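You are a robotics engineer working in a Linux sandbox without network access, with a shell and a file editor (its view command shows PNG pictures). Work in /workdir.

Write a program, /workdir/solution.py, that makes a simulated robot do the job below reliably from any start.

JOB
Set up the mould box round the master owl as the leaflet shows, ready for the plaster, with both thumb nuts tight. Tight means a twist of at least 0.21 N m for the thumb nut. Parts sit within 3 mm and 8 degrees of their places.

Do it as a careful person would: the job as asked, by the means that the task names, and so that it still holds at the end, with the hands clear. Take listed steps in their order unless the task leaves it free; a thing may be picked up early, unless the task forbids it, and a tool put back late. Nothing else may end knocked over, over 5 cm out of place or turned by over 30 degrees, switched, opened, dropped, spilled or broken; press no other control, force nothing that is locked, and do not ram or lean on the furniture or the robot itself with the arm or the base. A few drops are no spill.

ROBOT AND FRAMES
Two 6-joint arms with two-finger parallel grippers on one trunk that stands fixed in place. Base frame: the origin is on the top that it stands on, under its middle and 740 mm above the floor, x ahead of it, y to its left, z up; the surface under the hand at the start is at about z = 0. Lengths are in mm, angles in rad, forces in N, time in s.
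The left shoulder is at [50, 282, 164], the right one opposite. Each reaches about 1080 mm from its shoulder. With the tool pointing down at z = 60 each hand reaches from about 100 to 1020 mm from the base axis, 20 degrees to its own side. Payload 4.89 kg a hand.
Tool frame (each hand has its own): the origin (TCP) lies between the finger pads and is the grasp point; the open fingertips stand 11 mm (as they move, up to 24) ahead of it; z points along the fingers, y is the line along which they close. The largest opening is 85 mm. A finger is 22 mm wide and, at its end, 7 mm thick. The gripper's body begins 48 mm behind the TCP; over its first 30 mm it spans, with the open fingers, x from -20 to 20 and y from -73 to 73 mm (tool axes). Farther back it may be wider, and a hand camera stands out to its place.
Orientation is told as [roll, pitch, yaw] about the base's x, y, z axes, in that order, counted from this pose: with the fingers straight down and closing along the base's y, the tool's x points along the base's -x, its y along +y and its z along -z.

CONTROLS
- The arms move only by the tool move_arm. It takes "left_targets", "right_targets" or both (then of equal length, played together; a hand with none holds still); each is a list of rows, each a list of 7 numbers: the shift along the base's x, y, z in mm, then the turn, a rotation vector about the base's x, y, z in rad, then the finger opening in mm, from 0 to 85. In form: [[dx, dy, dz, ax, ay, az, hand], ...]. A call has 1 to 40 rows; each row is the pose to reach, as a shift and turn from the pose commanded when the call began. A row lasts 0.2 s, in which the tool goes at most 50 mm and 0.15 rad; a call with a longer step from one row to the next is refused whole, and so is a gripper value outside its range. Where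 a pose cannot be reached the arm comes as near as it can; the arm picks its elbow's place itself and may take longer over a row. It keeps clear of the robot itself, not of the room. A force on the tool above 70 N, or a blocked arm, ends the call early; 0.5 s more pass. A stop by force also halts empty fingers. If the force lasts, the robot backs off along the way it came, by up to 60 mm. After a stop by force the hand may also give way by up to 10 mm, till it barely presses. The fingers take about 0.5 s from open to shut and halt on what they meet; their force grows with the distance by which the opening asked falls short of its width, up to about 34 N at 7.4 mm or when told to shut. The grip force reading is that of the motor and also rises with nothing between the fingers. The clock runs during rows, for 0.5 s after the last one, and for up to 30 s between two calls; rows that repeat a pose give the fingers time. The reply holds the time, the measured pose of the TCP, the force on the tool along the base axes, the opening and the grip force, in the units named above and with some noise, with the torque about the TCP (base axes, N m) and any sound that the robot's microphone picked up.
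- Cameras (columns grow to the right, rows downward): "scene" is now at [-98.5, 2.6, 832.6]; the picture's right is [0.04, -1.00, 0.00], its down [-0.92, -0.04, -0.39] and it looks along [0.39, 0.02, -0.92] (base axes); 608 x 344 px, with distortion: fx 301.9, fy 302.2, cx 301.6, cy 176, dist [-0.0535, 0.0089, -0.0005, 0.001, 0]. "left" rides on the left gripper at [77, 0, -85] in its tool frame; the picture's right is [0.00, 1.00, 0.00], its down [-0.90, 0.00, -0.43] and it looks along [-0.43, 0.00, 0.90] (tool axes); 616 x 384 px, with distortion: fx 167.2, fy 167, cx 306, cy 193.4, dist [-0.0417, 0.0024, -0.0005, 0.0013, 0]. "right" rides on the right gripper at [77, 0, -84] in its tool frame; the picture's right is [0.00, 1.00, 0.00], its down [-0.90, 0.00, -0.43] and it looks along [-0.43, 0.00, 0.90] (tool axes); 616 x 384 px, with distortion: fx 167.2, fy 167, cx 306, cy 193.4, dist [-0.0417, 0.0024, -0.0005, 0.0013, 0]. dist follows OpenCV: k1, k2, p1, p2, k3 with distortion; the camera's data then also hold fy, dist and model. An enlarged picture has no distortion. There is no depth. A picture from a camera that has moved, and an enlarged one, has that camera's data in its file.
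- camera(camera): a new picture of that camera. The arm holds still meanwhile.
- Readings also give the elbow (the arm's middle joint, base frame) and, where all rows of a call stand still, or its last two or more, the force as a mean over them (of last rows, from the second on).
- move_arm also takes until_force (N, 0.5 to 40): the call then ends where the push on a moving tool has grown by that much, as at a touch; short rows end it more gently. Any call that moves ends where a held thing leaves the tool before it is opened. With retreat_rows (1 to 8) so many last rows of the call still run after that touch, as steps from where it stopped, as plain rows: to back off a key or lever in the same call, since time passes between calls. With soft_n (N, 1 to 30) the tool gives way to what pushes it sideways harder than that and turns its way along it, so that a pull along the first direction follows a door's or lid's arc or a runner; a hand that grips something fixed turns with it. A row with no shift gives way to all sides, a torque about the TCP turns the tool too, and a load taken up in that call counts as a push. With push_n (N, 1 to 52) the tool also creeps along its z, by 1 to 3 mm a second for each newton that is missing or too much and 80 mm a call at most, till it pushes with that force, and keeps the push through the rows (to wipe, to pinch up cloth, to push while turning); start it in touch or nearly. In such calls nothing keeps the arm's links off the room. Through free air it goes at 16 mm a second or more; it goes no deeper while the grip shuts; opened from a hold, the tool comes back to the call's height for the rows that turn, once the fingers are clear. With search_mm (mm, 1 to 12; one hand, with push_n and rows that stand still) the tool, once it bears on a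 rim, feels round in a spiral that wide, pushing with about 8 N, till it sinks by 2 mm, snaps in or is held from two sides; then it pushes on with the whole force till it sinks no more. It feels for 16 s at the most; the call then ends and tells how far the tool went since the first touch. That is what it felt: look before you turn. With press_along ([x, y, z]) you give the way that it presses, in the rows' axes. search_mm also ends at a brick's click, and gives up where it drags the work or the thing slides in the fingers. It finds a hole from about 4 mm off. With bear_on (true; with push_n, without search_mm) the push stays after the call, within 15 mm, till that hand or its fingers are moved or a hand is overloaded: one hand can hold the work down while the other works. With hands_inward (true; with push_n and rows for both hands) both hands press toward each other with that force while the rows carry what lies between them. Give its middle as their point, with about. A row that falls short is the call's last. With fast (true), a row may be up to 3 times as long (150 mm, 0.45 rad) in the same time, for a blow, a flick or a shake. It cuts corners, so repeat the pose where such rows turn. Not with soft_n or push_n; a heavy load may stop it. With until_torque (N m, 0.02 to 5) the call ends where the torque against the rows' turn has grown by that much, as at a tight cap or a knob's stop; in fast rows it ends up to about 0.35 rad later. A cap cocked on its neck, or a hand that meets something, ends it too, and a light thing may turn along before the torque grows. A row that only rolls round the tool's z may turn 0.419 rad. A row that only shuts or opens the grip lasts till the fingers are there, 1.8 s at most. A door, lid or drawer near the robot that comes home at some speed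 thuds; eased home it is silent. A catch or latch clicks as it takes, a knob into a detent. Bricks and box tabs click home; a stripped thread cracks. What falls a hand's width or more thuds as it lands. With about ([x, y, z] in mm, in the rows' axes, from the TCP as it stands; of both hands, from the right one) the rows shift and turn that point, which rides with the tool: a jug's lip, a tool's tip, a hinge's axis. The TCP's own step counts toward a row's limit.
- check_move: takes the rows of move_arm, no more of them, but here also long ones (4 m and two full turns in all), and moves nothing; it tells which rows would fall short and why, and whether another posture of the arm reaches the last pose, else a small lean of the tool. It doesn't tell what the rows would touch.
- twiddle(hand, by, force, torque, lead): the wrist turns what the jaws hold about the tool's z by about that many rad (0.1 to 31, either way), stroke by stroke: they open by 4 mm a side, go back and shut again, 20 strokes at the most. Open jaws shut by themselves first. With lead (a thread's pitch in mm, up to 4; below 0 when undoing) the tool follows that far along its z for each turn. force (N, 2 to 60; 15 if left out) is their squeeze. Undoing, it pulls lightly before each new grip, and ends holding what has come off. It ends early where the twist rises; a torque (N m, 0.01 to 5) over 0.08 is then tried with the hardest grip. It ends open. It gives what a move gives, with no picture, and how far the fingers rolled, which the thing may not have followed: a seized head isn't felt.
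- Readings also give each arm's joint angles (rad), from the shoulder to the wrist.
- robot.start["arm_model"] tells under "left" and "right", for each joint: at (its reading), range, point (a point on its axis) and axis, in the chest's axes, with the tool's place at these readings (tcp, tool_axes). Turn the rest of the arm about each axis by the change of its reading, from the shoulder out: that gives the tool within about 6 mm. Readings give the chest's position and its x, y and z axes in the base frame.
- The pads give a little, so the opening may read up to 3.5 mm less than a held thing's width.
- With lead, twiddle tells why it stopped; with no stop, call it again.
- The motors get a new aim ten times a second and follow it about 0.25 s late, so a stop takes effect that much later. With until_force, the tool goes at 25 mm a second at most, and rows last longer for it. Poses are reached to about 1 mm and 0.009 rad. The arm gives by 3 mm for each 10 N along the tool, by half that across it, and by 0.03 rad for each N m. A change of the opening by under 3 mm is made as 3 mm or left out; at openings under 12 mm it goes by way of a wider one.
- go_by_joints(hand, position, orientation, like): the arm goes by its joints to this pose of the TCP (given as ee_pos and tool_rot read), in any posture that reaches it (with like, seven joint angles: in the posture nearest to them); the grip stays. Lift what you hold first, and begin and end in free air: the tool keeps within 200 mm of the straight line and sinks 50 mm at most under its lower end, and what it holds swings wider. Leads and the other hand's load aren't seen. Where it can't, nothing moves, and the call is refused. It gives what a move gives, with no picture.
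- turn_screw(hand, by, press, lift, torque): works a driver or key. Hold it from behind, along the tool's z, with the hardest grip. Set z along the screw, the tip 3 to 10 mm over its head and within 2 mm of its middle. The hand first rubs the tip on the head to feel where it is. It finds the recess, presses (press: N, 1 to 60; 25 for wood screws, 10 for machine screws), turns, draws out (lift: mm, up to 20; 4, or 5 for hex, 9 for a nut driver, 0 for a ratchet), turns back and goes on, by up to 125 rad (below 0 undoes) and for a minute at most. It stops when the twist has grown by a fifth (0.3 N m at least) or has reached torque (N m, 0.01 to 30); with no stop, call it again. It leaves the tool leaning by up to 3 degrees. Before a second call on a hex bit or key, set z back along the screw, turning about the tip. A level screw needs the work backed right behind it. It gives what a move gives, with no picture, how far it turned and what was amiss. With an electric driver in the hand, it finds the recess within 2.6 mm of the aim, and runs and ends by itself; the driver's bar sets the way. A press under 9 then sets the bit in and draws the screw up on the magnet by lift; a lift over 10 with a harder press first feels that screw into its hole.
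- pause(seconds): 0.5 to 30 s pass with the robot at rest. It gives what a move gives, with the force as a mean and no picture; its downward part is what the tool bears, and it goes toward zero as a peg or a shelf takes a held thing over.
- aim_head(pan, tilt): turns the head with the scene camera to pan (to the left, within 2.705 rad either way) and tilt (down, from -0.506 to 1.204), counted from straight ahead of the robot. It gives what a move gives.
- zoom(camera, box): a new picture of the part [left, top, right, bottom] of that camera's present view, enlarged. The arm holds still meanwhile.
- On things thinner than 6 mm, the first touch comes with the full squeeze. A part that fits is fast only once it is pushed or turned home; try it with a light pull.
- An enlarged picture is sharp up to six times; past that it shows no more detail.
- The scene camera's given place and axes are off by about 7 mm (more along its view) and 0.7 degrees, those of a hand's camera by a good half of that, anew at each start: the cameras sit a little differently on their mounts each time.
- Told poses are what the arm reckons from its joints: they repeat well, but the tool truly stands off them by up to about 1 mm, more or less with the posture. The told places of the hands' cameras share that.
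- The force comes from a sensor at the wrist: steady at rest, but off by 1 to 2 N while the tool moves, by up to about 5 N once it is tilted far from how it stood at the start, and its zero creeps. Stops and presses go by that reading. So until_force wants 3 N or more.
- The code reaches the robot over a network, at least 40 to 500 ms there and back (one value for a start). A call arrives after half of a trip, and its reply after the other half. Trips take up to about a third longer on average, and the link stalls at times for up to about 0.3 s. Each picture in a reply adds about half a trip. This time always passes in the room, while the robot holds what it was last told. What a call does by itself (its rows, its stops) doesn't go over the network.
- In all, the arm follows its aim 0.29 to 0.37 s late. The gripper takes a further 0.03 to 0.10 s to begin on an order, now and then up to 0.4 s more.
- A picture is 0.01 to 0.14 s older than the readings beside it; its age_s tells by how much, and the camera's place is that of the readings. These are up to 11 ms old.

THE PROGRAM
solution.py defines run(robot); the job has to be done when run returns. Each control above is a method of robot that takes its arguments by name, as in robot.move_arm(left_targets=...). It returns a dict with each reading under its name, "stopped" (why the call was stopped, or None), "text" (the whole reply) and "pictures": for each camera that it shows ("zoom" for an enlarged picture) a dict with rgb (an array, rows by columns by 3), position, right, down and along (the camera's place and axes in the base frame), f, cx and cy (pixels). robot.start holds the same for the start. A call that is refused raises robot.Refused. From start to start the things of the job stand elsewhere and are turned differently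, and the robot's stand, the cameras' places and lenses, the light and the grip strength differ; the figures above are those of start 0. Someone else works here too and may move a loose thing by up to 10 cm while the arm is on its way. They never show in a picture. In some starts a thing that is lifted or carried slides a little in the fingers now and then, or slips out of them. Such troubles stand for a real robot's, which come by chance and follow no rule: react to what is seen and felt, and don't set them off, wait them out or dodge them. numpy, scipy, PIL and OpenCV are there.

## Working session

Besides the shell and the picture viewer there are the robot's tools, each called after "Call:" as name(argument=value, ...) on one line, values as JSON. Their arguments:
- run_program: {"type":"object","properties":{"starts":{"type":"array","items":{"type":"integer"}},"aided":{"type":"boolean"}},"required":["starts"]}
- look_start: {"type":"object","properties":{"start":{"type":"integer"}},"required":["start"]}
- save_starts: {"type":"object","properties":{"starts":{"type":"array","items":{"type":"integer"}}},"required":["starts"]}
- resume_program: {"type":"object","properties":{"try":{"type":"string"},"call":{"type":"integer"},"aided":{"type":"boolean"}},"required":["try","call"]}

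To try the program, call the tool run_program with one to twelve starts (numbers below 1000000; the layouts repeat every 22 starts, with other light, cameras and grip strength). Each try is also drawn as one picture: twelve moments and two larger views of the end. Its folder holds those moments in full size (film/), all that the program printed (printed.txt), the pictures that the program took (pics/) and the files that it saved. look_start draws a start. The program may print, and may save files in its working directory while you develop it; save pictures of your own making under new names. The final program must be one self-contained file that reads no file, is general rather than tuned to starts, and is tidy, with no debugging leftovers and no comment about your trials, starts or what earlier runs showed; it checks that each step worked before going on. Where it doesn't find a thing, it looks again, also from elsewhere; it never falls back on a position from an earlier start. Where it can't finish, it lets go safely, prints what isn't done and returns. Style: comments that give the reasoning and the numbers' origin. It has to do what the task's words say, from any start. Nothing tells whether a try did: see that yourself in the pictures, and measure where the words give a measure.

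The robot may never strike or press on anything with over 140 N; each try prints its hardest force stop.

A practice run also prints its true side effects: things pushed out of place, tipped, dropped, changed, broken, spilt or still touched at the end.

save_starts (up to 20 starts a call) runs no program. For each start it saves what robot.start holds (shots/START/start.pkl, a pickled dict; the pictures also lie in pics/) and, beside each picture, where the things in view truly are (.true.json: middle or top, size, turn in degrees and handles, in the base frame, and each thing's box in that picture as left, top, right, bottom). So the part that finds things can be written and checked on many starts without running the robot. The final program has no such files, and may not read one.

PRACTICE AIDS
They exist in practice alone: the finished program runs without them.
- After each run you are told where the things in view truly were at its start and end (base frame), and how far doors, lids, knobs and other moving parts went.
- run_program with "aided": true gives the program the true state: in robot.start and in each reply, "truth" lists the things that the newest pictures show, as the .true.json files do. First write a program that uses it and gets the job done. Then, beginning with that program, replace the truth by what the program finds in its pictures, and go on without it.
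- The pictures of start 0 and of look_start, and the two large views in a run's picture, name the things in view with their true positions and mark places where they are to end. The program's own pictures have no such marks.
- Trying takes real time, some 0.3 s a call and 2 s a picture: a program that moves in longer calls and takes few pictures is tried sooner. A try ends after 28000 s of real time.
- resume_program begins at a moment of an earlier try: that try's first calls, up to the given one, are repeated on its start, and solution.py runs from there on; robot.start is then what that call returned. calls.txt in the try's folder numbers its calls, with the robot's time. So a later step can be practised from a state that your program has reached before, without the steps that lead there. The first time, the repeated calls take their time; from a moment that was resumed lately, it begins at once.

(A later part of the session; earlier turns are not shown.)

View /tmp/a.png

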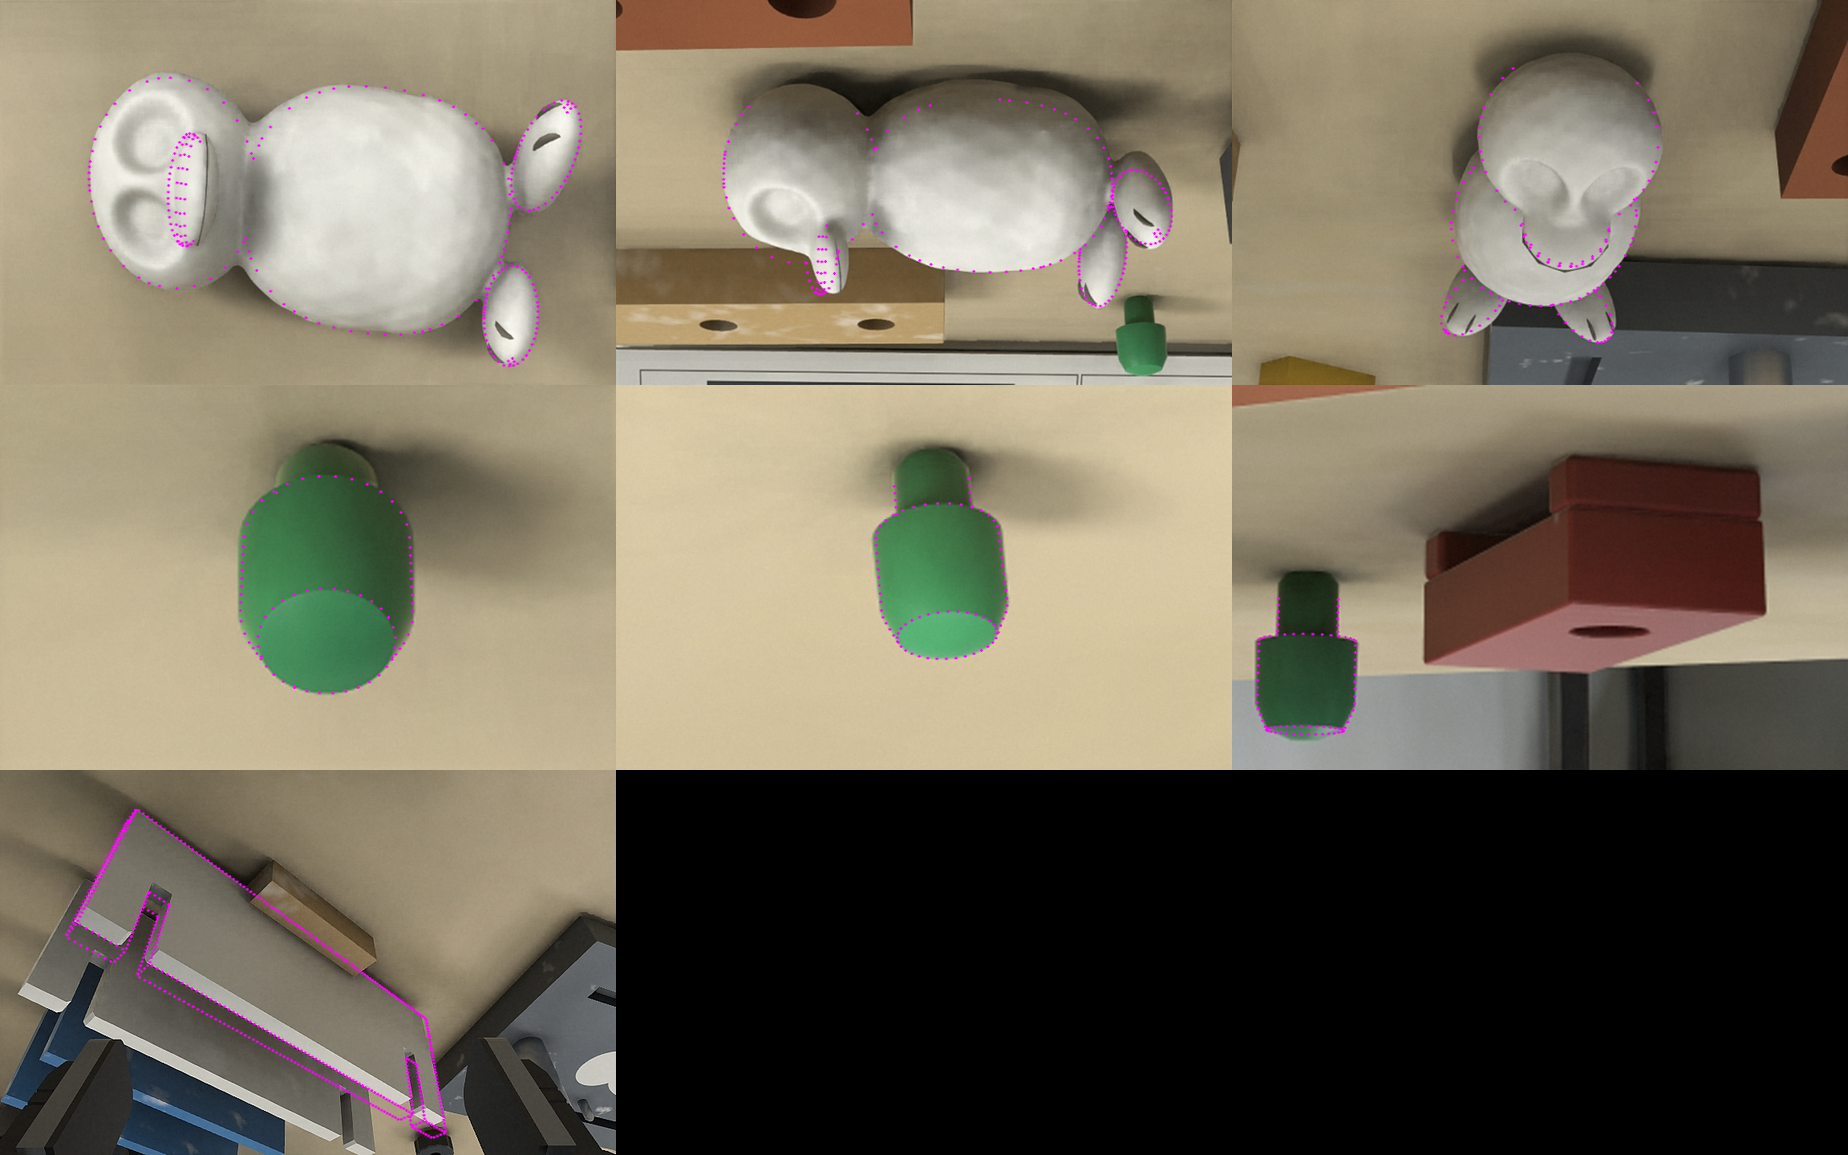

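```bash
cd /workdir; ls -la . dev runs shots | head -120; wc -l dev/*.py solution.py
```

```text
.:
total 56
drwxr-xr-x  7 agent agent  4096 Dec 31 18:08 .
drwxr-xr-x 22 root  root   4096 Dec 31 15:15 ..
drwxr-xr-x  2 agent agent  4096 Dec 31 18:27 dev
drwxr-xr-x  2 agent agent  4096 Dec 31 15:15 pics
drwxr-xr-x  7 agent agent  4096 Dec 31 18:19 runs
drwxr-xr-x 14 agent agent  4096 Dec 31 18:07 shots
-rw-r--r--  1 agent agent 25056 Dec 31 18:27 solution.py
drwxr-xr-x  3 agent agent  4096 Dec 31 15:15 start0

dev:
total 116
drwxr-xr-x 2 agent agent 4096 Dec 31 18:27 .
drwxr-xr-x 7 agent agent 4096 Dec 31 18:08 ..
-rw-r--r-- 1 agent agent 3538 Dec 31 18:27 a_geom.py
-rw-r--r-- 1 agent agent 6470 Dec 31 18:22 b_arm.py
-rw-r--r-- 1 agent agent 8479 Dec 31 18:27 c_shapes.py
-rw-r--r-- 1 agent agent 5803 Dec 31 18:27 d_view.py
-rw-r--r-- 1 agent agent  803 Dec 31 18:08 e1.py
-rw-r--r-- 1 agent agent 2113 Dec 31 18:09 e2.py
-rw-r--r-- 1 agent agent 2558 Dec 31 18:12 e3.py
-rw-r--r-- 1 agent agent 2599 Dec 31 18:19 e4.py
-rw-r--r-- 1 agent agent  766 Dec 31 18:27 e5.py
-rw-r--r-- 1 agent agent  854 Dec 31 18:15 m1.py
-rw-r--r-- 1 agent agent 1541 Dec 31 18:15 m2.py
-rw-r--r-- 1 agent agent  893 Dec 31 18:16 m3.py
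-rw-r--r-- 1 agent agent 2752 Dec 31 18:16 m4.py
-rw-r--r-- 1 agent agent  809 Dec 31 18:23 m5.py
-rw-r--r-- 1 agent agent 1963 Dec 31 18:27 m6.py
-rw-r--r-- 1 agent agent 4186 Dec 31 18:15 meas.py
-rw-r--r-- 1 agent agent  540 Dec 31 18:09 mont.py
-rw-r--r-- 1 agent agent  333 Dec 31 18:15 p_base.pkl
-rw-r--r-- 1 agent agent 1045 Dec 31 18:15 p_base2.pkl
-rw-r--r-- 1 agent agent  741 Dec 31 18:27 tl.py
-rw-r--r-- 1 agent agent  762 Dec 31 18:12 top.py
-rw-r--r-- 1 agent agent 3103 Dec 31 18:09 xlib.py

runs:
total 28
drwxr-xr-x 7 agent agent 4096 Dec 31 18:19 .
drwxr-xr-x 7 agent agent 4096 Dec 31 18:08 ..
drwxr-xr-x 4 agent agent 4096 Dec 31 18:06 001_start0
drwxr-xr-x 4 agent agent 4096 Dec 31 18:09 003_start0
drwxr-xr-x 4 agent agent 4096 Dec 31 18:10 004_start0
drwxr-xr-x 4 agent agent 4096 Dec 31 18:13 005_start0
drwxr-xr-x 4 agent agent 4096 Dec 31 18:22 006_start0

shots:
total 56
drwxr-xr-x 14 agent agent 4096 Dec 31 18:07 .
drwxr-xr-x  7 agent agent 4096 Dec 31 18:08 ..
drwxr-xr-x  3 agent agent 4096 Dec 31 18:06 0
drwxr-xr-x  3 agent agent 4096 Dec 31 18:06 1
drwxr-xr-x  3 agent agent 4096 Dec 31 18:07 10
drwxr-xr-x  3 agent agent 4096 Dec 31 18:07 11
drwxr-xr-x  3 agent agent 4096 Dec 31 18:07 2
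drwxr-xr-x  3 agent agent 4096 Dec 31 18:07 3
drwxr-xr-x  3 agent agent 4096 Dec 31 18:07 4
drwxr-xr-x  3 agent agent 4096 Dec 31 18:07 5
drwxr-xr-x  3 agent agent 4096 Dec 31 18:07 6
drwxr-xr-x  3 agent agent 4096 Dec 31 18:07 7
drwxr-xr-x  3 agent agent 4096 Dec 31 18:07 8
drwxr-xr-x  3 agent agent 4096 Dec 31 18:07 9
  123 dev/a_geom.py
  126 dev/b_arm.py
  166 dev/c_shapes.py
  110 dev/d_view.py
   17 dev/e1.py
   39 dev/e2.py
   46 dev/e3.py
   41 dev/e4.py
   12 dev/e5.py
   15 dev/m1.py
   26 dev/m2.py
   17 dev/m3.py
   48 dev/m4.py
   12 dev/m5.py
   34 dev/m6.py
   69 dev/meas.py
    9 dev/mont.py
   14 dev/tl.py
   13 dev/top.py
   56 dev/xlib.py
  537 solution.py
 1530 total
```

```bash
cd /workdir/dev; cat a_geom.py b_arm.py
```

```text
import itertools

import cv2
import numpy as np
from scipy.spatial import ConvexHull
from scipy.spatial.transform import Rotation

# ----------------------------------------------------------------------------
# Poses: 4 x 4 matrices, mm and rad.
# ----------------------------------------------------------------------------

PI = np.pi
UP = np.array([0.0, 0.0, 1.0])
TOOL_DOWN = np.diag([-1.0, 1.0, -1.0, 1.0])     # the tool's axes at roll = pitch = yaw = 0


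def pose(shift=(0, 0, 0), turn=(0, 0, 0)):
    T = np.eye(4)
    T[:3, :3] = cv2.Rodrigues(np.array(turn, float))[0]
    T[:3, 3] = shift
    return T


def flat(x, y, yaw=0.0, z=0.0):
    return pose((x, y, z), (0, 0, yaw))


def inv(T):
    out = np.eye(4)
    out[:3, :3] = T[:3, :3].T
    out[:3, 3] = -T[:3, :3].T @ T[:3, 3]
    return out


def apply(T, points):
    return np.asarray(points, float) @ T[:3, :3].T + T[:3, 3]


def shifted(T, by):
    return pose(by) @ T


def turn_of(T):
    return Rotation.from_matrix(T[:3, :3]).as_rotvec()


def yaw_of(T):
    return np.arctan2(T[1, 0], T[0, 0])


def tilt_of(T):
    return np.arccos(np.clip(T[2, 2], -1, 1))


def distance(A, B):
    return np.linalg.norm(A[:3, 3] - B[:3, 3])


def angle(A, B):
    return np.linalg.norm(turn_of(inv(A) @ B))


def blend(A, B, share):
    """The pose that lies this share of the straight way from A to B."""
    T = A @ pose(turn=share * turn_of(inv(A) @ B))
    T[:3, 3] = A[:3, 3] + share * (B[:3, 3] - A[:3, 3])
    return T


def unit(v):
    return v / np.maximum(np.linalg.norm(v, axis=-1, keepdims=True), 1e-9)


class Boxes:
    """A set of oriented boxes, to keep clear of and to hide what lies behind them."""

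    def __init__(self, boxes):
        frames = np.array([T for T, _ in boxes]).reshape(-1, 4, 4)
        self.half = np.array([half for _, half in boxes], float).reshape(-1, 3)
        self.axes = frames[:, :3, :3]
        self.origin = np.einsum("bi,bij->bj", frames[:, :3, 3], self.axes)

    def local(self, points):
        stacked = self.axes.transpose(1, 0, 2).reshape(3, -1)
        return (points @ stacked).reshape(*points.shape[:-1], -1, 3) - self.origin

    def gap(self, points):
        """Distance from each point to the nearest box, below zero inside one."""
        if not len(self.half):
            return np.full(points.shape[:-1], np.inf)
        d = np.abs(self.local(points)) - self.half
        outside = np.sqrt((np.maximum(d, 0) ** 2).sum(-1))
        return (outside + np.minimum(d.max(-1), 0)).min(-1)

    def hide(self, points, eye):
        """Which points have a box between them and the eye (slab test)."""
        if not len(self.half):
            return np.zeros(len(points), bool)
        start = self.local(points)
        way = self.local(eye[None]) - start
        way[np.abs(way) < 1e-9] = 1e-9
        a, b = (-self.half - start) / way, (self.half - start) / way
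        enter = np.maximum(np.minimum(a, b).max(-1), 0)
        leave = np.minimum(np.maximum(a, b).min(-1), 1)
        return (enter < leave).any(1)


def box(x, y, z):
    """A box from its ranges along the three axes, as (pose of its middle, half sizes)."""
    ranges = np.array([x, y, z], float)
    return pose(ranges.mean(1)), np.abs(ranges[:, 1] - ranges[:, 0]) / 2


def moved(T, boxes, grow=0.0):
    return [(T @ frame, np.maximum(half + grow, 0.1)) for frame, half in boxes]


CUBE = np.array(list(itertools.product((-1.0, 1.0), repeat=3)))


def corners(boxes):
    return np.vstack([apply(frame, CUBE * half) for frame, half in boxes])


# ----------------------------------------------------------------------------
# The arms' kinematics and bodies.
# The link lengths are read off robot.start["arm_model"]; the left arm is the
# mirror image of the right one. Joints: pan, shoulder, elbow, three at the wrist.
# ----------------------------------------------------------------------------

SIDE = {"left": -1.0, "right": 1.0}
ARM_FOOT = np.array([60.0, -420.0, 164.0])      # the right arm's pan axis at shoulder height
UPPER_ARM, FOREARM, WRIST, WRIST_TO_TCP = 425.0, 392.0, 100.0, 242.0
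OFFSET = 134.0                                  # the tool's plane lies this far beside the pan axis
# The told joint ranges, each less 0.05 to 0.1 rad. The elbow and the fifth joint
# also stay away from stretched, where rows of tool poses would be ambiguous.
JOINT_LOW = np.array([-2.88, -1.55, 0.30, -1.05, 0.45, -2.98])
JOINT_HIGH = np.array([2.88, 1.85, 2.81, 4.65, 2.69, 2.98])


def links(hand, q):
    """Axes and joint places for rows of joint angles, as of the right arm."""
    pan, lift, elbow, w1, w2, w3 = np.atleast_2d(q).T[:, :, None]
    ahead = np.hstack([np.cos(pan), np.sin(pan), 0 * pan])
    side = np.hstack([-np.sin(pan), np.cos(pan), 0 * pan])
    upper = np.sin(lift) * ahead + np.cos(lift) * UP
    fore = np.sin(lift + elbow) * ahead + np.cos(lift + elbow) * UP
    axis = np.cos(lift + elbow - w1) * ahead - np.sin(lift + elbow - w1) * UP
    z = np.sin(w2) * np.cross(side, axis) + np.cos(w2) * side
    x = -np.cos(w3) * axis - np.sin(w3) * np.cross(z, axis)
    knee = ARM_FOOT + UPPER_ARM * upper
    wrist = knee + FOREARM * fore
    centre = wrist + OFFSET * side + WRIST * axis
    flip = np.array([1, SIDE[hand], 1])
    parts = dict(side=side, upper=upper, fore=fore, axis=axis, x=x, z=z, knee=knee,
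                 wrist=wrist, centre=centre, foot=ARM_FOOT + 0 * knee)
    return {name: value * flip for name, value in parts.items()}


def tool_poses(hand, q):
    k = links(hand, q)
    T = np.tile(np.eye(4), (len(k["z"]), 1, 1))
    T[:, :3, 0], T[:, :3, 1], T[:, :3, 2] = k["x"], np.cross(k["z"], k["x"]), k["z"]
    T[:, :3, 3] = k["centre"] + WRIST_TO_TCP * k["z"]
    return T


def joints_for(hand, poses):
    """Joint angles for tool poses, elbow up; NaN where a pose is out of reach."""
    T = np.asarray(poses).reshape(-1, 4, 4)
    flip = np.array([1, SIDE[hand], 1])
    x, z = T[:, :3, 0] * flip, T[:, :3, 2] * flip
    centre = T[:, :3, 3] * flip - WRIST_TO_TCP * z - ARM_FOOT
    with np.errstate(invalid="ignore"):
        pan = (np.arctan2(centre[:, 1], centre[:, 0])
               - np.arcsin(OFFSET / np.hypot(centre[:, 0], centre[:, 1])))
        ahead = np.stack([np.cos(pan), np.sin(pan), 0 * pan], 1)
        side = np.cross(UP, ahead)
        axis = unit(np.cross(z, side))
        wrist = centre - WRIST * axis
        out, high = (wrist * ahead).sum(1), wrist[:, 2]
        elbow = np.arccos((out ** 2 + high ** 2 - UPPER_ARM ** 2 - FOREARM ** 2)
                          / (2 * UPPER_ARM * FOREARM))
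        lift = np.arctan2(out, high) - np.arctan2(FOREARM * np.sin(elbow),
                                                  UPPER_ARM + FOREARM * np.cos(elbow))
        w1 = lift + elbow - np.arctan2(-axis[:, 2], (axis * ahead).sum(1))
        w2 = np.arccos((z * side).sum(1))
        w3 = np.arctan2((np.cross(x, axis) * z).sum(1), -(axis * x).sum(1))
        q = np.stack([pan, lift, elbow, w1, w2, w3], 1)
        q[~((q >= JOINT_LOW) & (q <= JOINT_HIGH)).all(1)] = np.nan
    return q


def capsules(hand, q):
    """The arm's links as (name, one end, other end, radius), sized like a UR5e's."""
    k = links(hand, q)
    side, foot, knee, wrist, centre, z = (k[n] for n in ("side", "foot", "knee", "wrist", "centre", "z"))
    return [
        ("foot", foot - 160 * UP, foot - 130 * UP, 75),
        ("column", foot - 100 * UP, foot + 20 * UP, 60),
        ("shoulder", foot + 38 * side, foot + 158 * side, 60),
        ("upper", foot + 138 * side, foot + 138 * side + 400 * k["upper"], 52),
        ("elbow", knee + 27 * side, knee + 147 * side, 58),
        ("fore", knee + 7 * side, wrist + 7 * side, 40),
        ("wrist1", wrist - 13 * side, wrist + 127 * side, 41),
        ("wrist2", centre - 110 * k["axis"], centre + 10 * k["axis"], 41),
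        ("wrist3", centre - 20 * z, centre + 112 * z, 41),
    ]


def tip_reach(opening):
    """How far the fingertips stand ahead of the TCP. They swing on 57 mm links; this
    gives the told 11 mm when open and 24 mm when shut, and agrees with touching the table."""
    return np.sqrt(57.15 ** 2 - (opening / 2 - 5.1) ** 2) - 32.3


def hand_boxes(opening):
    """The gripper in the tool frame, from the told sizes and from pictures of it."""
    half, tip = opening / 2, tip_reach(opening)
    boxes = [box((-15, 15), (-38, 38), (-105, -48)),
             box((-38, 38), (-38, 38), (-135, -103)),
             box((-55, -30), (-18, 18), (-122, -82)),       # the box opposite the camera
             box((64, 99), (-14, 14), (-117, -83)),         # the camera
             box((38, 66), (-6, 6), (-126, -102))]          # its stalk
    for s in (-1, 1):
        boxes += [box((-11, 11), (s * half, s * (half + 7.5)), (tip - 38, tip)),
                  box((-7, 7), (s * half, s * (half + 14.5)), (tip - 42, tip - 6)),
                  box((-17, 17), (s * (half + 2), s * (half + 34)), (tip - 66, tip - 42)),
                  box((-19, 19), (s * max(half - 14, 5), s * (62 + opening / 7.7)), (tip - 104, tip - 62))]
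    return boxes


def hand_balls(opening):
    """The gripper as balls (x, y, z, radius) in the tool frame, for planning."""
    half, tip = opening / 2, tip_reach(opening)
    balls = [(0, 0, -66, 20), (0, 0, -90, 26), (0, 0, -122, 40), (-41, 0, -102, 25), (82, 0, -100, 21),
             (52, 0, -114, 12)]
    knuckle = np.array([half + 27.5, tip - 52])
    driver = np.array([61 + opening / 21, -67 - opening / 3.9])
    for s in (-1, 1):
        balls += [(x, s * (half + 3.75), tip - z, 4.2) for x in (-7.2, 0, 7.2) for z in (4, 11, 19, 28)]
        balls += [(0, s * (half + 8), tip - z, 7.5) for z in (13, 23, 33)]
        balls += [(x, s * (half + 11), tip - 46, 9) for x in (-10, 10)]
        balls += [(0, s * 27, -92, 19), (0, s * (half / 2 + 10), tip / 2 - 65, 19)]
        for share in (0, 0.33, 0.67, 1):
            y, z = knuckle + share * (driver - knuckle)
            balls += [(x, s * y, z, 9) for x in (-7, 7)]
    return np.array(balls)
```

```bash
cd /workdir/dev; cat c_shapes.py d_view.py e5.py tl.py
```

```text
# ----------------------------------------------------------------------------
# Shapes: unions of convex pieces, plus lines that lie in their faces.
# ----------------------------------------------------------------------------

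def ring(x, y, z, a, b=None, start=0.0, end=2 * PI, n=25):
    t = np.linspace(start, end, n)
    return np.c_[x + a * np.cos(t), y + (b or a) * np.sin(t), np.full(n, z)]


def lathe(profile, x=0.0):
    """A convex turned piece from (radius, height) pairs."""
    return np.vstack([ring(x, 0, z, r, n=33)[:-1] for r, z in profile])


def prism(outline, z0, z1):
    return np.array([(x, y, z) for x, y in outline for z in (z0, z1)], float)


def brick(x, y, z):
    return corners([box(x, y, z)])


def egg(middle, radii, bluntness=2.0, roll=0.0):
    """An ellipsoid round the x axis; a bluntness over 2 makes its flanks straighter."""
    t = np.linspace(-PI / 2, PI / 2, 15)
    along = np.sign(t) * np.abs(np.sin(t)) ** (2 / bluntness)
    across = np.abs(np.cos(t)) ** (2 / bluntness)
    round_x = np.linspace(0, 2 * PI, 24, endpoint=False)
    points = np.array([(a, r * np.cos(w), r * np.sin(w)) for a, r in zip(along, across) for w in round_x])
    return apply(pose(middle, (roll, 0, 0)), np.unique(points.round(5), axis=0) * radii)


class Shape:
    """Holds points along all edges that a picture may show, `step` mm apart.
    A line is (points, normal of the face that it lies in)."""

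    def __init__(self, pieces, lines=(), step=1.5):
        hulls = [ConvexHull(piece) for piece in pieces]
        self.pieces = [hull.points[hull.vertices] for hull in hulls]
        self.planes = [np.unique(hull.equations.round(5), axis=0) for hull in hulls]
        self.cloud = np.vstack(self.pieces)
        self.middle = (self.cloud.min(0) + self.cloud.max(0)) / 2
        self.radius = np.linalg.norm(self.cloud - self.middle, axis=1).max()
        self.boxes = [box(*zip(piece.min(0), piece.max(0))) for piece in self.pieces]
        samples = [self._hull_edges(hull, i, step) for i, hull in enumerate(hulls)]
        for points, normal in lines:
            normals = np.tile(normal, (len(points) - 1, 1))
            samples.append(self._along(points[:-1], points[1:], normals, normals, step))
        self.points, self.ways, self.left, self.right = np.split(np.vstack(samples), 4, axis=1)
        # Facets under 25 degrees apart stand for a round face, which shows only its outline.
        bend = (self.left * self.right).sum(1)
        self.sharp = (bend < np.cos(np.radians(25))) | (bend > 1 - 1e-9)

    @staticmethod
    def _along(a, b, left, right, step):
        count = np.maximum(np.round(np.linalg.norm(b - a, axis=1) / step), 1).astype(int)
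        edge = np.repeat(np.arange(len(a)), count)
        share = np.concatenate([(np.arange(n) + 0.5) / n for n in count])[:, None]
        return np.hstack([a[edge] + share * (b - a)[edge], unit(b - a)[edge], left[edge], right[edge]])

    def _hull_edges(self, hull, index, step):
        face, k = np.nonzero(hull.neighbors > np.arange(len(hull.simplices))[:, None])
        left, right = hull.equations[face, :3], hull.equations[hull.neighbors[face, k], :3]
        a, b = (hull.points[hull.simplices[face, (k + i) % 3]] for i in (1, 2))
        bent = (left * right).sum(1) < 1 - 1e-5
        samples = self._along(a[bent], b[bent], left[bent], right[bent], step)
        for i, planes in enumerate(self.planes):       # seams between pieces do not show
            if i != index:
                samples = samples[(samples[:, :3] @ planes[:, :3].T + planes[:, 3]).max(1) > 0.05]
        return samples

    def hides(self, points, eye, grow):
        """Which points lie behind this shape grown by so many mm; all in the shape's frame."""
        hidden = np.zeros(len(points), bool)
        for planes in self.planes:
            start = points @ planes[:, :3].T + planes[:, 3] - grow
            fall = start - (planes[:, :3] @ eye + planes[:, 3] - grow)
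            cross = start / np.where(np.abs(fall) < 1e-9, 1e-9, fall)
            enter = np.where(fall >= 0, cross, 0).max(1)
            leave = np.where(fall < 0, cross, 1).min(1)
            hidden |= np.maximum(enter, 0) < np.minimum(leave, 1)
        return hidden

    def edges_seen_from(self, eye):
        sight = unit(eye - self.points)
        left, right = (sight * self.left).sum(1), (sight * self.right).sum(1)
        outline = (left > 0) != (right > 0)
        seen = np.nonzero(outline | (self.sharp & (np.minimum(left, right) > 0.05)))[0]
        seen = seen[~self.hides(self.points[seen], eye, -0.2)]
        return self.points[seen], self.ways[seen]


# All sizes below were measured in enlarged hand-camera pictures of the parts.
# A part's origin lies under its middle, with x along its length.

PLATE_TOP, GROOVE_FLOOR, BOX_TOP, SCREW_TOP = 22.0, 14.0, 84.0, 113.6
CLAY_HEIGHT = 16.0
POST_X, GROOVE_Y, NOTCH_X = 98.0, 50.0, 74.0
SLOT = 4.35                     # half the width of the grooves and notches; boards are 8 thick
STUD_HOLES = ((-54.0, 33.0), (50.0, 33.0))
CLAW_HOLE_X = 9.0


def base_shape():
    """The painted owl's head points to -x, which tells the base's two ends apart."""
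    pieces = [brick((-120, 120), (-78, 78), (2, PLATE_TOP))]
    lines = [ring(-38.5, 0, PLATE_TOP, 16.2, 18.15, 0.7, 2 * PI - 0.7)]
    for s in (-1, 1):
        pieces += [lathe([(9, PLATE_TOP), (9, BOX_TOP)], s * POST_X),
                   lathe([(4, BOX_TOP), (4, SCREW_TOP - 1), (3, SCREW_TOP)], s * POST_X)]
        groove = np.array([(1, 1), (-1, 1), (-1, -1), (1, -1), (1, 1)]) * (95.5, SLOT) + (0, s * GROOVE_Y)
        lines += [np.c_[groove, np.full(5, PLATE_TOP)],
                  ring(-1.4, 0, PLATE_TOP, 28.05, 20.55, s * 0.7, s * 2.5, 13),
                  ring(26, s * 12.55, PLATE_TOP, 5, 10.25, -s * 1.2, s * 2.8, 13)]
    return Shape(pieces, [(line, UP) for line in lines], step=3.0)


def clay_shape(side):
    """The half that lies at +y (side 1) or -y. Its origin is that of the whole bed.
    The outline is cut into convex slices where its inner edge turns inward."""
    inner = [[(-69, 0.3), (-55.3, 0.3), (-51.8, 13)], [(-51.8, 13), (-44, 19.2)], [(-44, 19.2), (-27, 20), (-13, 21.6)],
             [(-13, 21.6), (12.2, 22.6), (18.2, 25.6)], [(18.2, 25.6), (30.4, 25.6)],
             [(30.4, 25.6), (30.9, 8.9), (69, 16)]]
    flip = np.array([1, side, 1])
    pieces = [prism(edge + [(edge[-1][0], 45.1), (edge[0][0], 45.1)], 0, CLAY_HEIGHT) * flip for edge in inner]
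    lines = [(ring(x, y, CLAY_HEIGHT, 4.8) * flip, UP) for x, y in STUD_HOLES]
    lines += [(ring(x, 34, z, 3.4) * flip, way) for x in (-25, 20) for z, way in ((CLAY_HEIGHT, UP), (0, -UP))]
    return Shape(pieces, lines, step=2.0)


def board_shape(length, height, notch_at, notch_z):
    """A board with two notches that span the heights notch_z."""
    rest = (0, notch_z[0]) if notch_z[0] else (notch_z[1], height)
    spans = [(-length / 2, -notch_at - SLOT), (-notch_at + SLOT, notch_at - SLOT), (notch_at + SLOT, length / 2)]
    return Shape([brick((-length / 2, length / 2), (-4, 4), rest)]
                 + [brick(span, (-4, 4), notch_z) for span in spans], step=2.0)


def owl_shape(p=(-25.6, 15.6, 14.8, 17.2, 15.6, 10.5, 16.5, 25, 19.6, 16.5, 2.4, 37.3, 12.7, 24, 5, 6.5, 11.5, 0.6)):
    return Shape([egg((p[0], 0, p[1]), p[2:5]), egg((p[5], 0, p[6]), p[7:10], p[10]),
                  egg((-21.5, 0, 30), (3, 8.5, 9))]
                 + [egg((p[11], s * p[12], p[13]), p[14:17], roll=-s * p[17]) for s in (-1, 1)], step=3.0)


def plug_shape():
    return Shape([prism([(-18.3, -8), (18.3, -14.8), (18.3, 14.8), (-18.3, 8)], 0, 26)])


def stud_shape(p=(3.8, 4.4, 10, 7.5, 19.3, 5.6, 23.2)):
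    return Shape([lathe([(p[0], 0), (p[1], 0.8), (p[1], p[2])]),
                  lathe([(p[3], p[2]), (p[3], p[4]), (p[5], p[6])])], step=1.0)


def claw_shape():
    """A bar on two feet; the toe that hooks over the short board is at -x."""
    return Shape([brick((-27, 27), (-12, 12), (6, 17)), brick((-27, -22), (-12, 12), (0, 6)),
                  brick((19, 27), (-12, 12), (0, 6))],
                 [(ring(CLAW_HOLE_X, 0, 17, 4.8), UP), (ring(CLAW_HOLE_X, 0, 6, 4.8), -UP)])


def nut_shape():
    """The knob's twelve lobes reach from 14.2 to 15 mm; their mean stands for them."""
    return Shape([lathe([(9, 0), (9, 5.6)]), lathe([(13.8, 5.6), (14.6, 6.4), (14.6, 16.2), (13.8, 17)])],
                 [(ring(0, 0, 17, 4.3, n=49), UP), (ring(0, 0, 0, 4.3, n=49), -UP)])


# ----------------------------------------------------------------------------
# Pictures, and fitting a shape's edges to them.
# ----------------------------------------------------------------------------

def camera_pose(picture):
    T = np.eye(4)
    T[:3, :3] = Rotation.from_matrix(np.c_[picture["right"], picture["down"], picture["along"]]).as_matrix()
    T[:3, 3] = picture["position"]
    return T


class View:
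    """A picture without distortion, with its camera's pose."""

    def __init__(self, rgb, T, f, centre, camera):
        self.rgb, self.T, self.f, self.centre, self.camera = rgb, T, f, np.array(centre, float), camera
        self.eye = T[:3, 3]
        self.size = np.array(rgb.shape[1::-1])
        self.smooth = cv2.GaussianBlur(rgb.astype(np.float32), (0, 0), 0.7)
        # Most pixels lie on plain faces, so the median step between them is the grain.
        grain = np.median(np.linalg.norm(self.smooth[::3, 2:] - self.smooth[::3, :-2], axis=2))
        self.faintest_edge = max(5.0, 2.2 * grain)
        self.screens = Boxes([])                        # the fingers, where they are in the way

    def project(self, points):
        c = apply(inv(self.T), points)
        return c[..., :2] / np.maximum(c[..., 2:], 1.0) * self.f + self.centre

    def on_level(self, pixels, z):
        """Where the sight lines of these pixels meet the height z (far off if they do not)."""
        flat_rays = (np.asarray(pixels, float) - self.centre) / self.f
        rays = np.concatenate([flat_rays, np.ones_like(flat_rays[..., :1])], -1) @ self.T[:3, :3].T
        return self.eye + rays * (z - self.eye[2]) / np.minimum(rays[..., 2:], -1e-3)

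    def pixels_per_mm(self, point):
        return self.f / max(apply(inv(self.T), point)[2], 1.0)

    def inside(self, pixels, border=0.0):
        return ((pixels > border) & (pixels < self.size - 1 - border)).all(-1)

    def edges_near(self, pixels, along, reach):
        """For each pixel, the offset across `along` to the likeliest edge within reach."""
        across = np.c_[-along[:, 1], along[:, 0]]
        steps = np.arange(-int(reach) - 2, int(reach) + 3)
        grid = pixels[:, None] + steps[:, None] * across[:, None]
        strips = [(grid + k * along[:, None]).astype(np.float32) for k in (-1.5, 0, 1.5)]
        colour = sum(cv2.remap(self.smooth, s[..., 0], s[..., 1], cv2.INTER_LINEAR,
                               borderMode=cv2.BORDER_REPLICATE) for s in strips) / 3
        rise = np.linalg.norm(colour[:, 2:] - colour[:, :-2], axis=2)
        before, here, after, steps = rise[:, :-2], rise[:, 1:-1], rise[:, 2:], steps[2:-2]
        peak = (here >= before) & (here >= after) & (here > self.faintest_edge)
        # The square root keeps a glaring edge from outbidding a fair one that is nearer.
        merit = peak * np.sqrt(here) * np.exp(-(steps / reach) ** 2)
        at = np.arange(len(pixels)), merit.argmax(1)
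        bend = np.minimum(before[at] - 2 * here[at] + after[at], -1e-6)
        offset = steps[at[1]] + np.clip(0.5 * (before[at] - after[at]) / bend, -0.5, 0.5)
        return across, offset, peak[at]


def visible_edges(shape, T, view, others):
    """The shape's edge points that this view can show; `others` are (shape, pose) in the way."""
    points, ways = shape.edges_seen_from(apply(inv(T), view.eye))
    world = apply(T, points)
    # Edges at the table drown in their own shadow.
    keep = view.inside(view.project(world), 3) & (world[:, 2] > 2.5) & ~view.screens.hide(world, view.eye)
    for other, at in others:
        index = np.nonzero(keep)[0]
        keep[index] = ~other.hides(apply(inv(at), world[index]), apply(inv(at), view.eye), 0.8)
    return points[keep], ways[keep]


def edge_offsets(points, ways, T, view, reach):
    pixels = view.project(apply(T, points))
    along = unit(view.project(apply(T, points + 0.2 * ways)) - pixels)
    return (pixels, *view.edges_near(pixels, along, reach))


def fit(shape, guess, view, doubt, reach, others=(), pivot=None):
    """Moves a shape from `guess` until its edges lie on those in the view.
    doubt: how far the guess may be off in the six ways of the frame `pivot` (mm, rad).
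    reach: how far to look for edges at first (mm).
    Returns the pose and the share of its visible edges that the picture bears out."""
    middle = apply(guess, shape.middle)
    pivot = pose(middle) if pivot is None else pivot
    scale = view.pixels_per_mm(middle)
    firmness = np.diag(1 / np.array(doubt, float) ** 2)
    change, T = np.zeros(6), guess
    for i, pixels_off in enumerate(np.geomspace(max(reach * scale, 3), 2.5, 7)):
        if i % 3 == 0:
            points, ways = visible_edges(shape, T, view, others)
        if len(points) < 20:
            return T, 0.0
        pixels, across, offset, found = edge_offsets(points, ways, T, view, pixels_off)
        target = (pixels * across).sum(1) + offset
        for _ in range(3):
            world = apply(T, points)
            c = apply(inv(view.T), world)
            miss = target - (view.project(world) * across).sum(1)
            slope = np.c_[across, -(across * c[:, :2]).sum(1) / c[:, 2]] * view.f / c[:, 2:]
            slope = slope @ view.T[:3, :3].T @ pivot[:3, :3]
            J = np.c_[slope, np.cross(apply(inv(pivot), world), slope)]
            weight = found / (1 + (miss / max(pixels_off / 3.5, 0.7)) ** 2)
            change += np.linalg.solve(J.T * weight @ J + firmness, J.T @ (weight * miss) - firmness @ change)
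            T = pivot @ pose(change[:3], change[3:]) @ inv(pivot) @ guess
    # The shapes are true to about 0.4 mm, and an edge is placed to about a pixel.
    near = max(1.2, 0.4 * scale)
    _, _, offset, found = edge_offsets(points, ways, T, view, near + 1)
    return T, float(np.mean(found & (np.abs(offset) < near)))

import pickle
def run(robot):
    r=robot.aim_head(pan=0.0,tilt=1.17)
    w=robot.camera(camera='scene');out={'wide':w['pictures']['scene'],'zooms':[],'truth':[],'reply':{k:v for k,v in r.items() if k not in('pictures',)}}
    p=out['wide'];T=camera_pose(p)
    c=apply(inv(T),[(x,y,0) for x in(-110,780) for y in(-660,700)]);uv=c[:,:2]/c[:,2:]*p['f']+[p['cx'],p['cy']];print(uv)
    lo=np.maximum(uv.min(0),0);hi=np.minimum(uv.max(0),[608,344])
    for i in range(3):
        for j in range(3):
            a=lo+(hi-lo)*[i/3,j/3];b=lo+(hi-lo)*[(i+1)/3,(j+1)/3]
            z=robot.zoom(camera='scene',box=[int(a[0]),int(a[1]),int(b[0])+1,int(b[1])+1]);out['zooms'].append(z['pictures']['zoom']);out['truth']+=z['truth']
    pickle.dump(out,open('survey.pkl','wb'))
import pickle,sys,glob,time
from PIL import Image
def load(*mods):
    g=sys._getframe(1).f_globals
    for m in mods: exec(compile(open(f'/workdir/dev/{m}.py').read(),m,'exec'),g)
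def sheet(ims,cols,path='/tmp/a.png',sc=1):
    import numpy as np,cv2
    h=max(i.shape[0] for i in ims);w=max(i.shape[1] for i in ims);rows=(len(ims)+cols-1)//cols
    W=np.zeros((h*rows,w*cols,3),np.uint8)
    for k,i in enumerate(ims): W[k//cols*h:k//cols*h+i.shape[0],k%cols*w:k%cols*w+i.shape[1]]=i
    Image.fromarray(cv2.resize(W,None,fx=sc,fy=sc,interpolation=cv2.INTER_AREA)).save(path)
def dots(im,uv,c=(255,0,255)):
    import numpy as np,cv2
    for u in uv: cv2.circle(im,tuple(int(round(x*8)) for x in np.clip(u,-1e4,1e4)),6,c,-1,cv2.LINE_AA,3)
```

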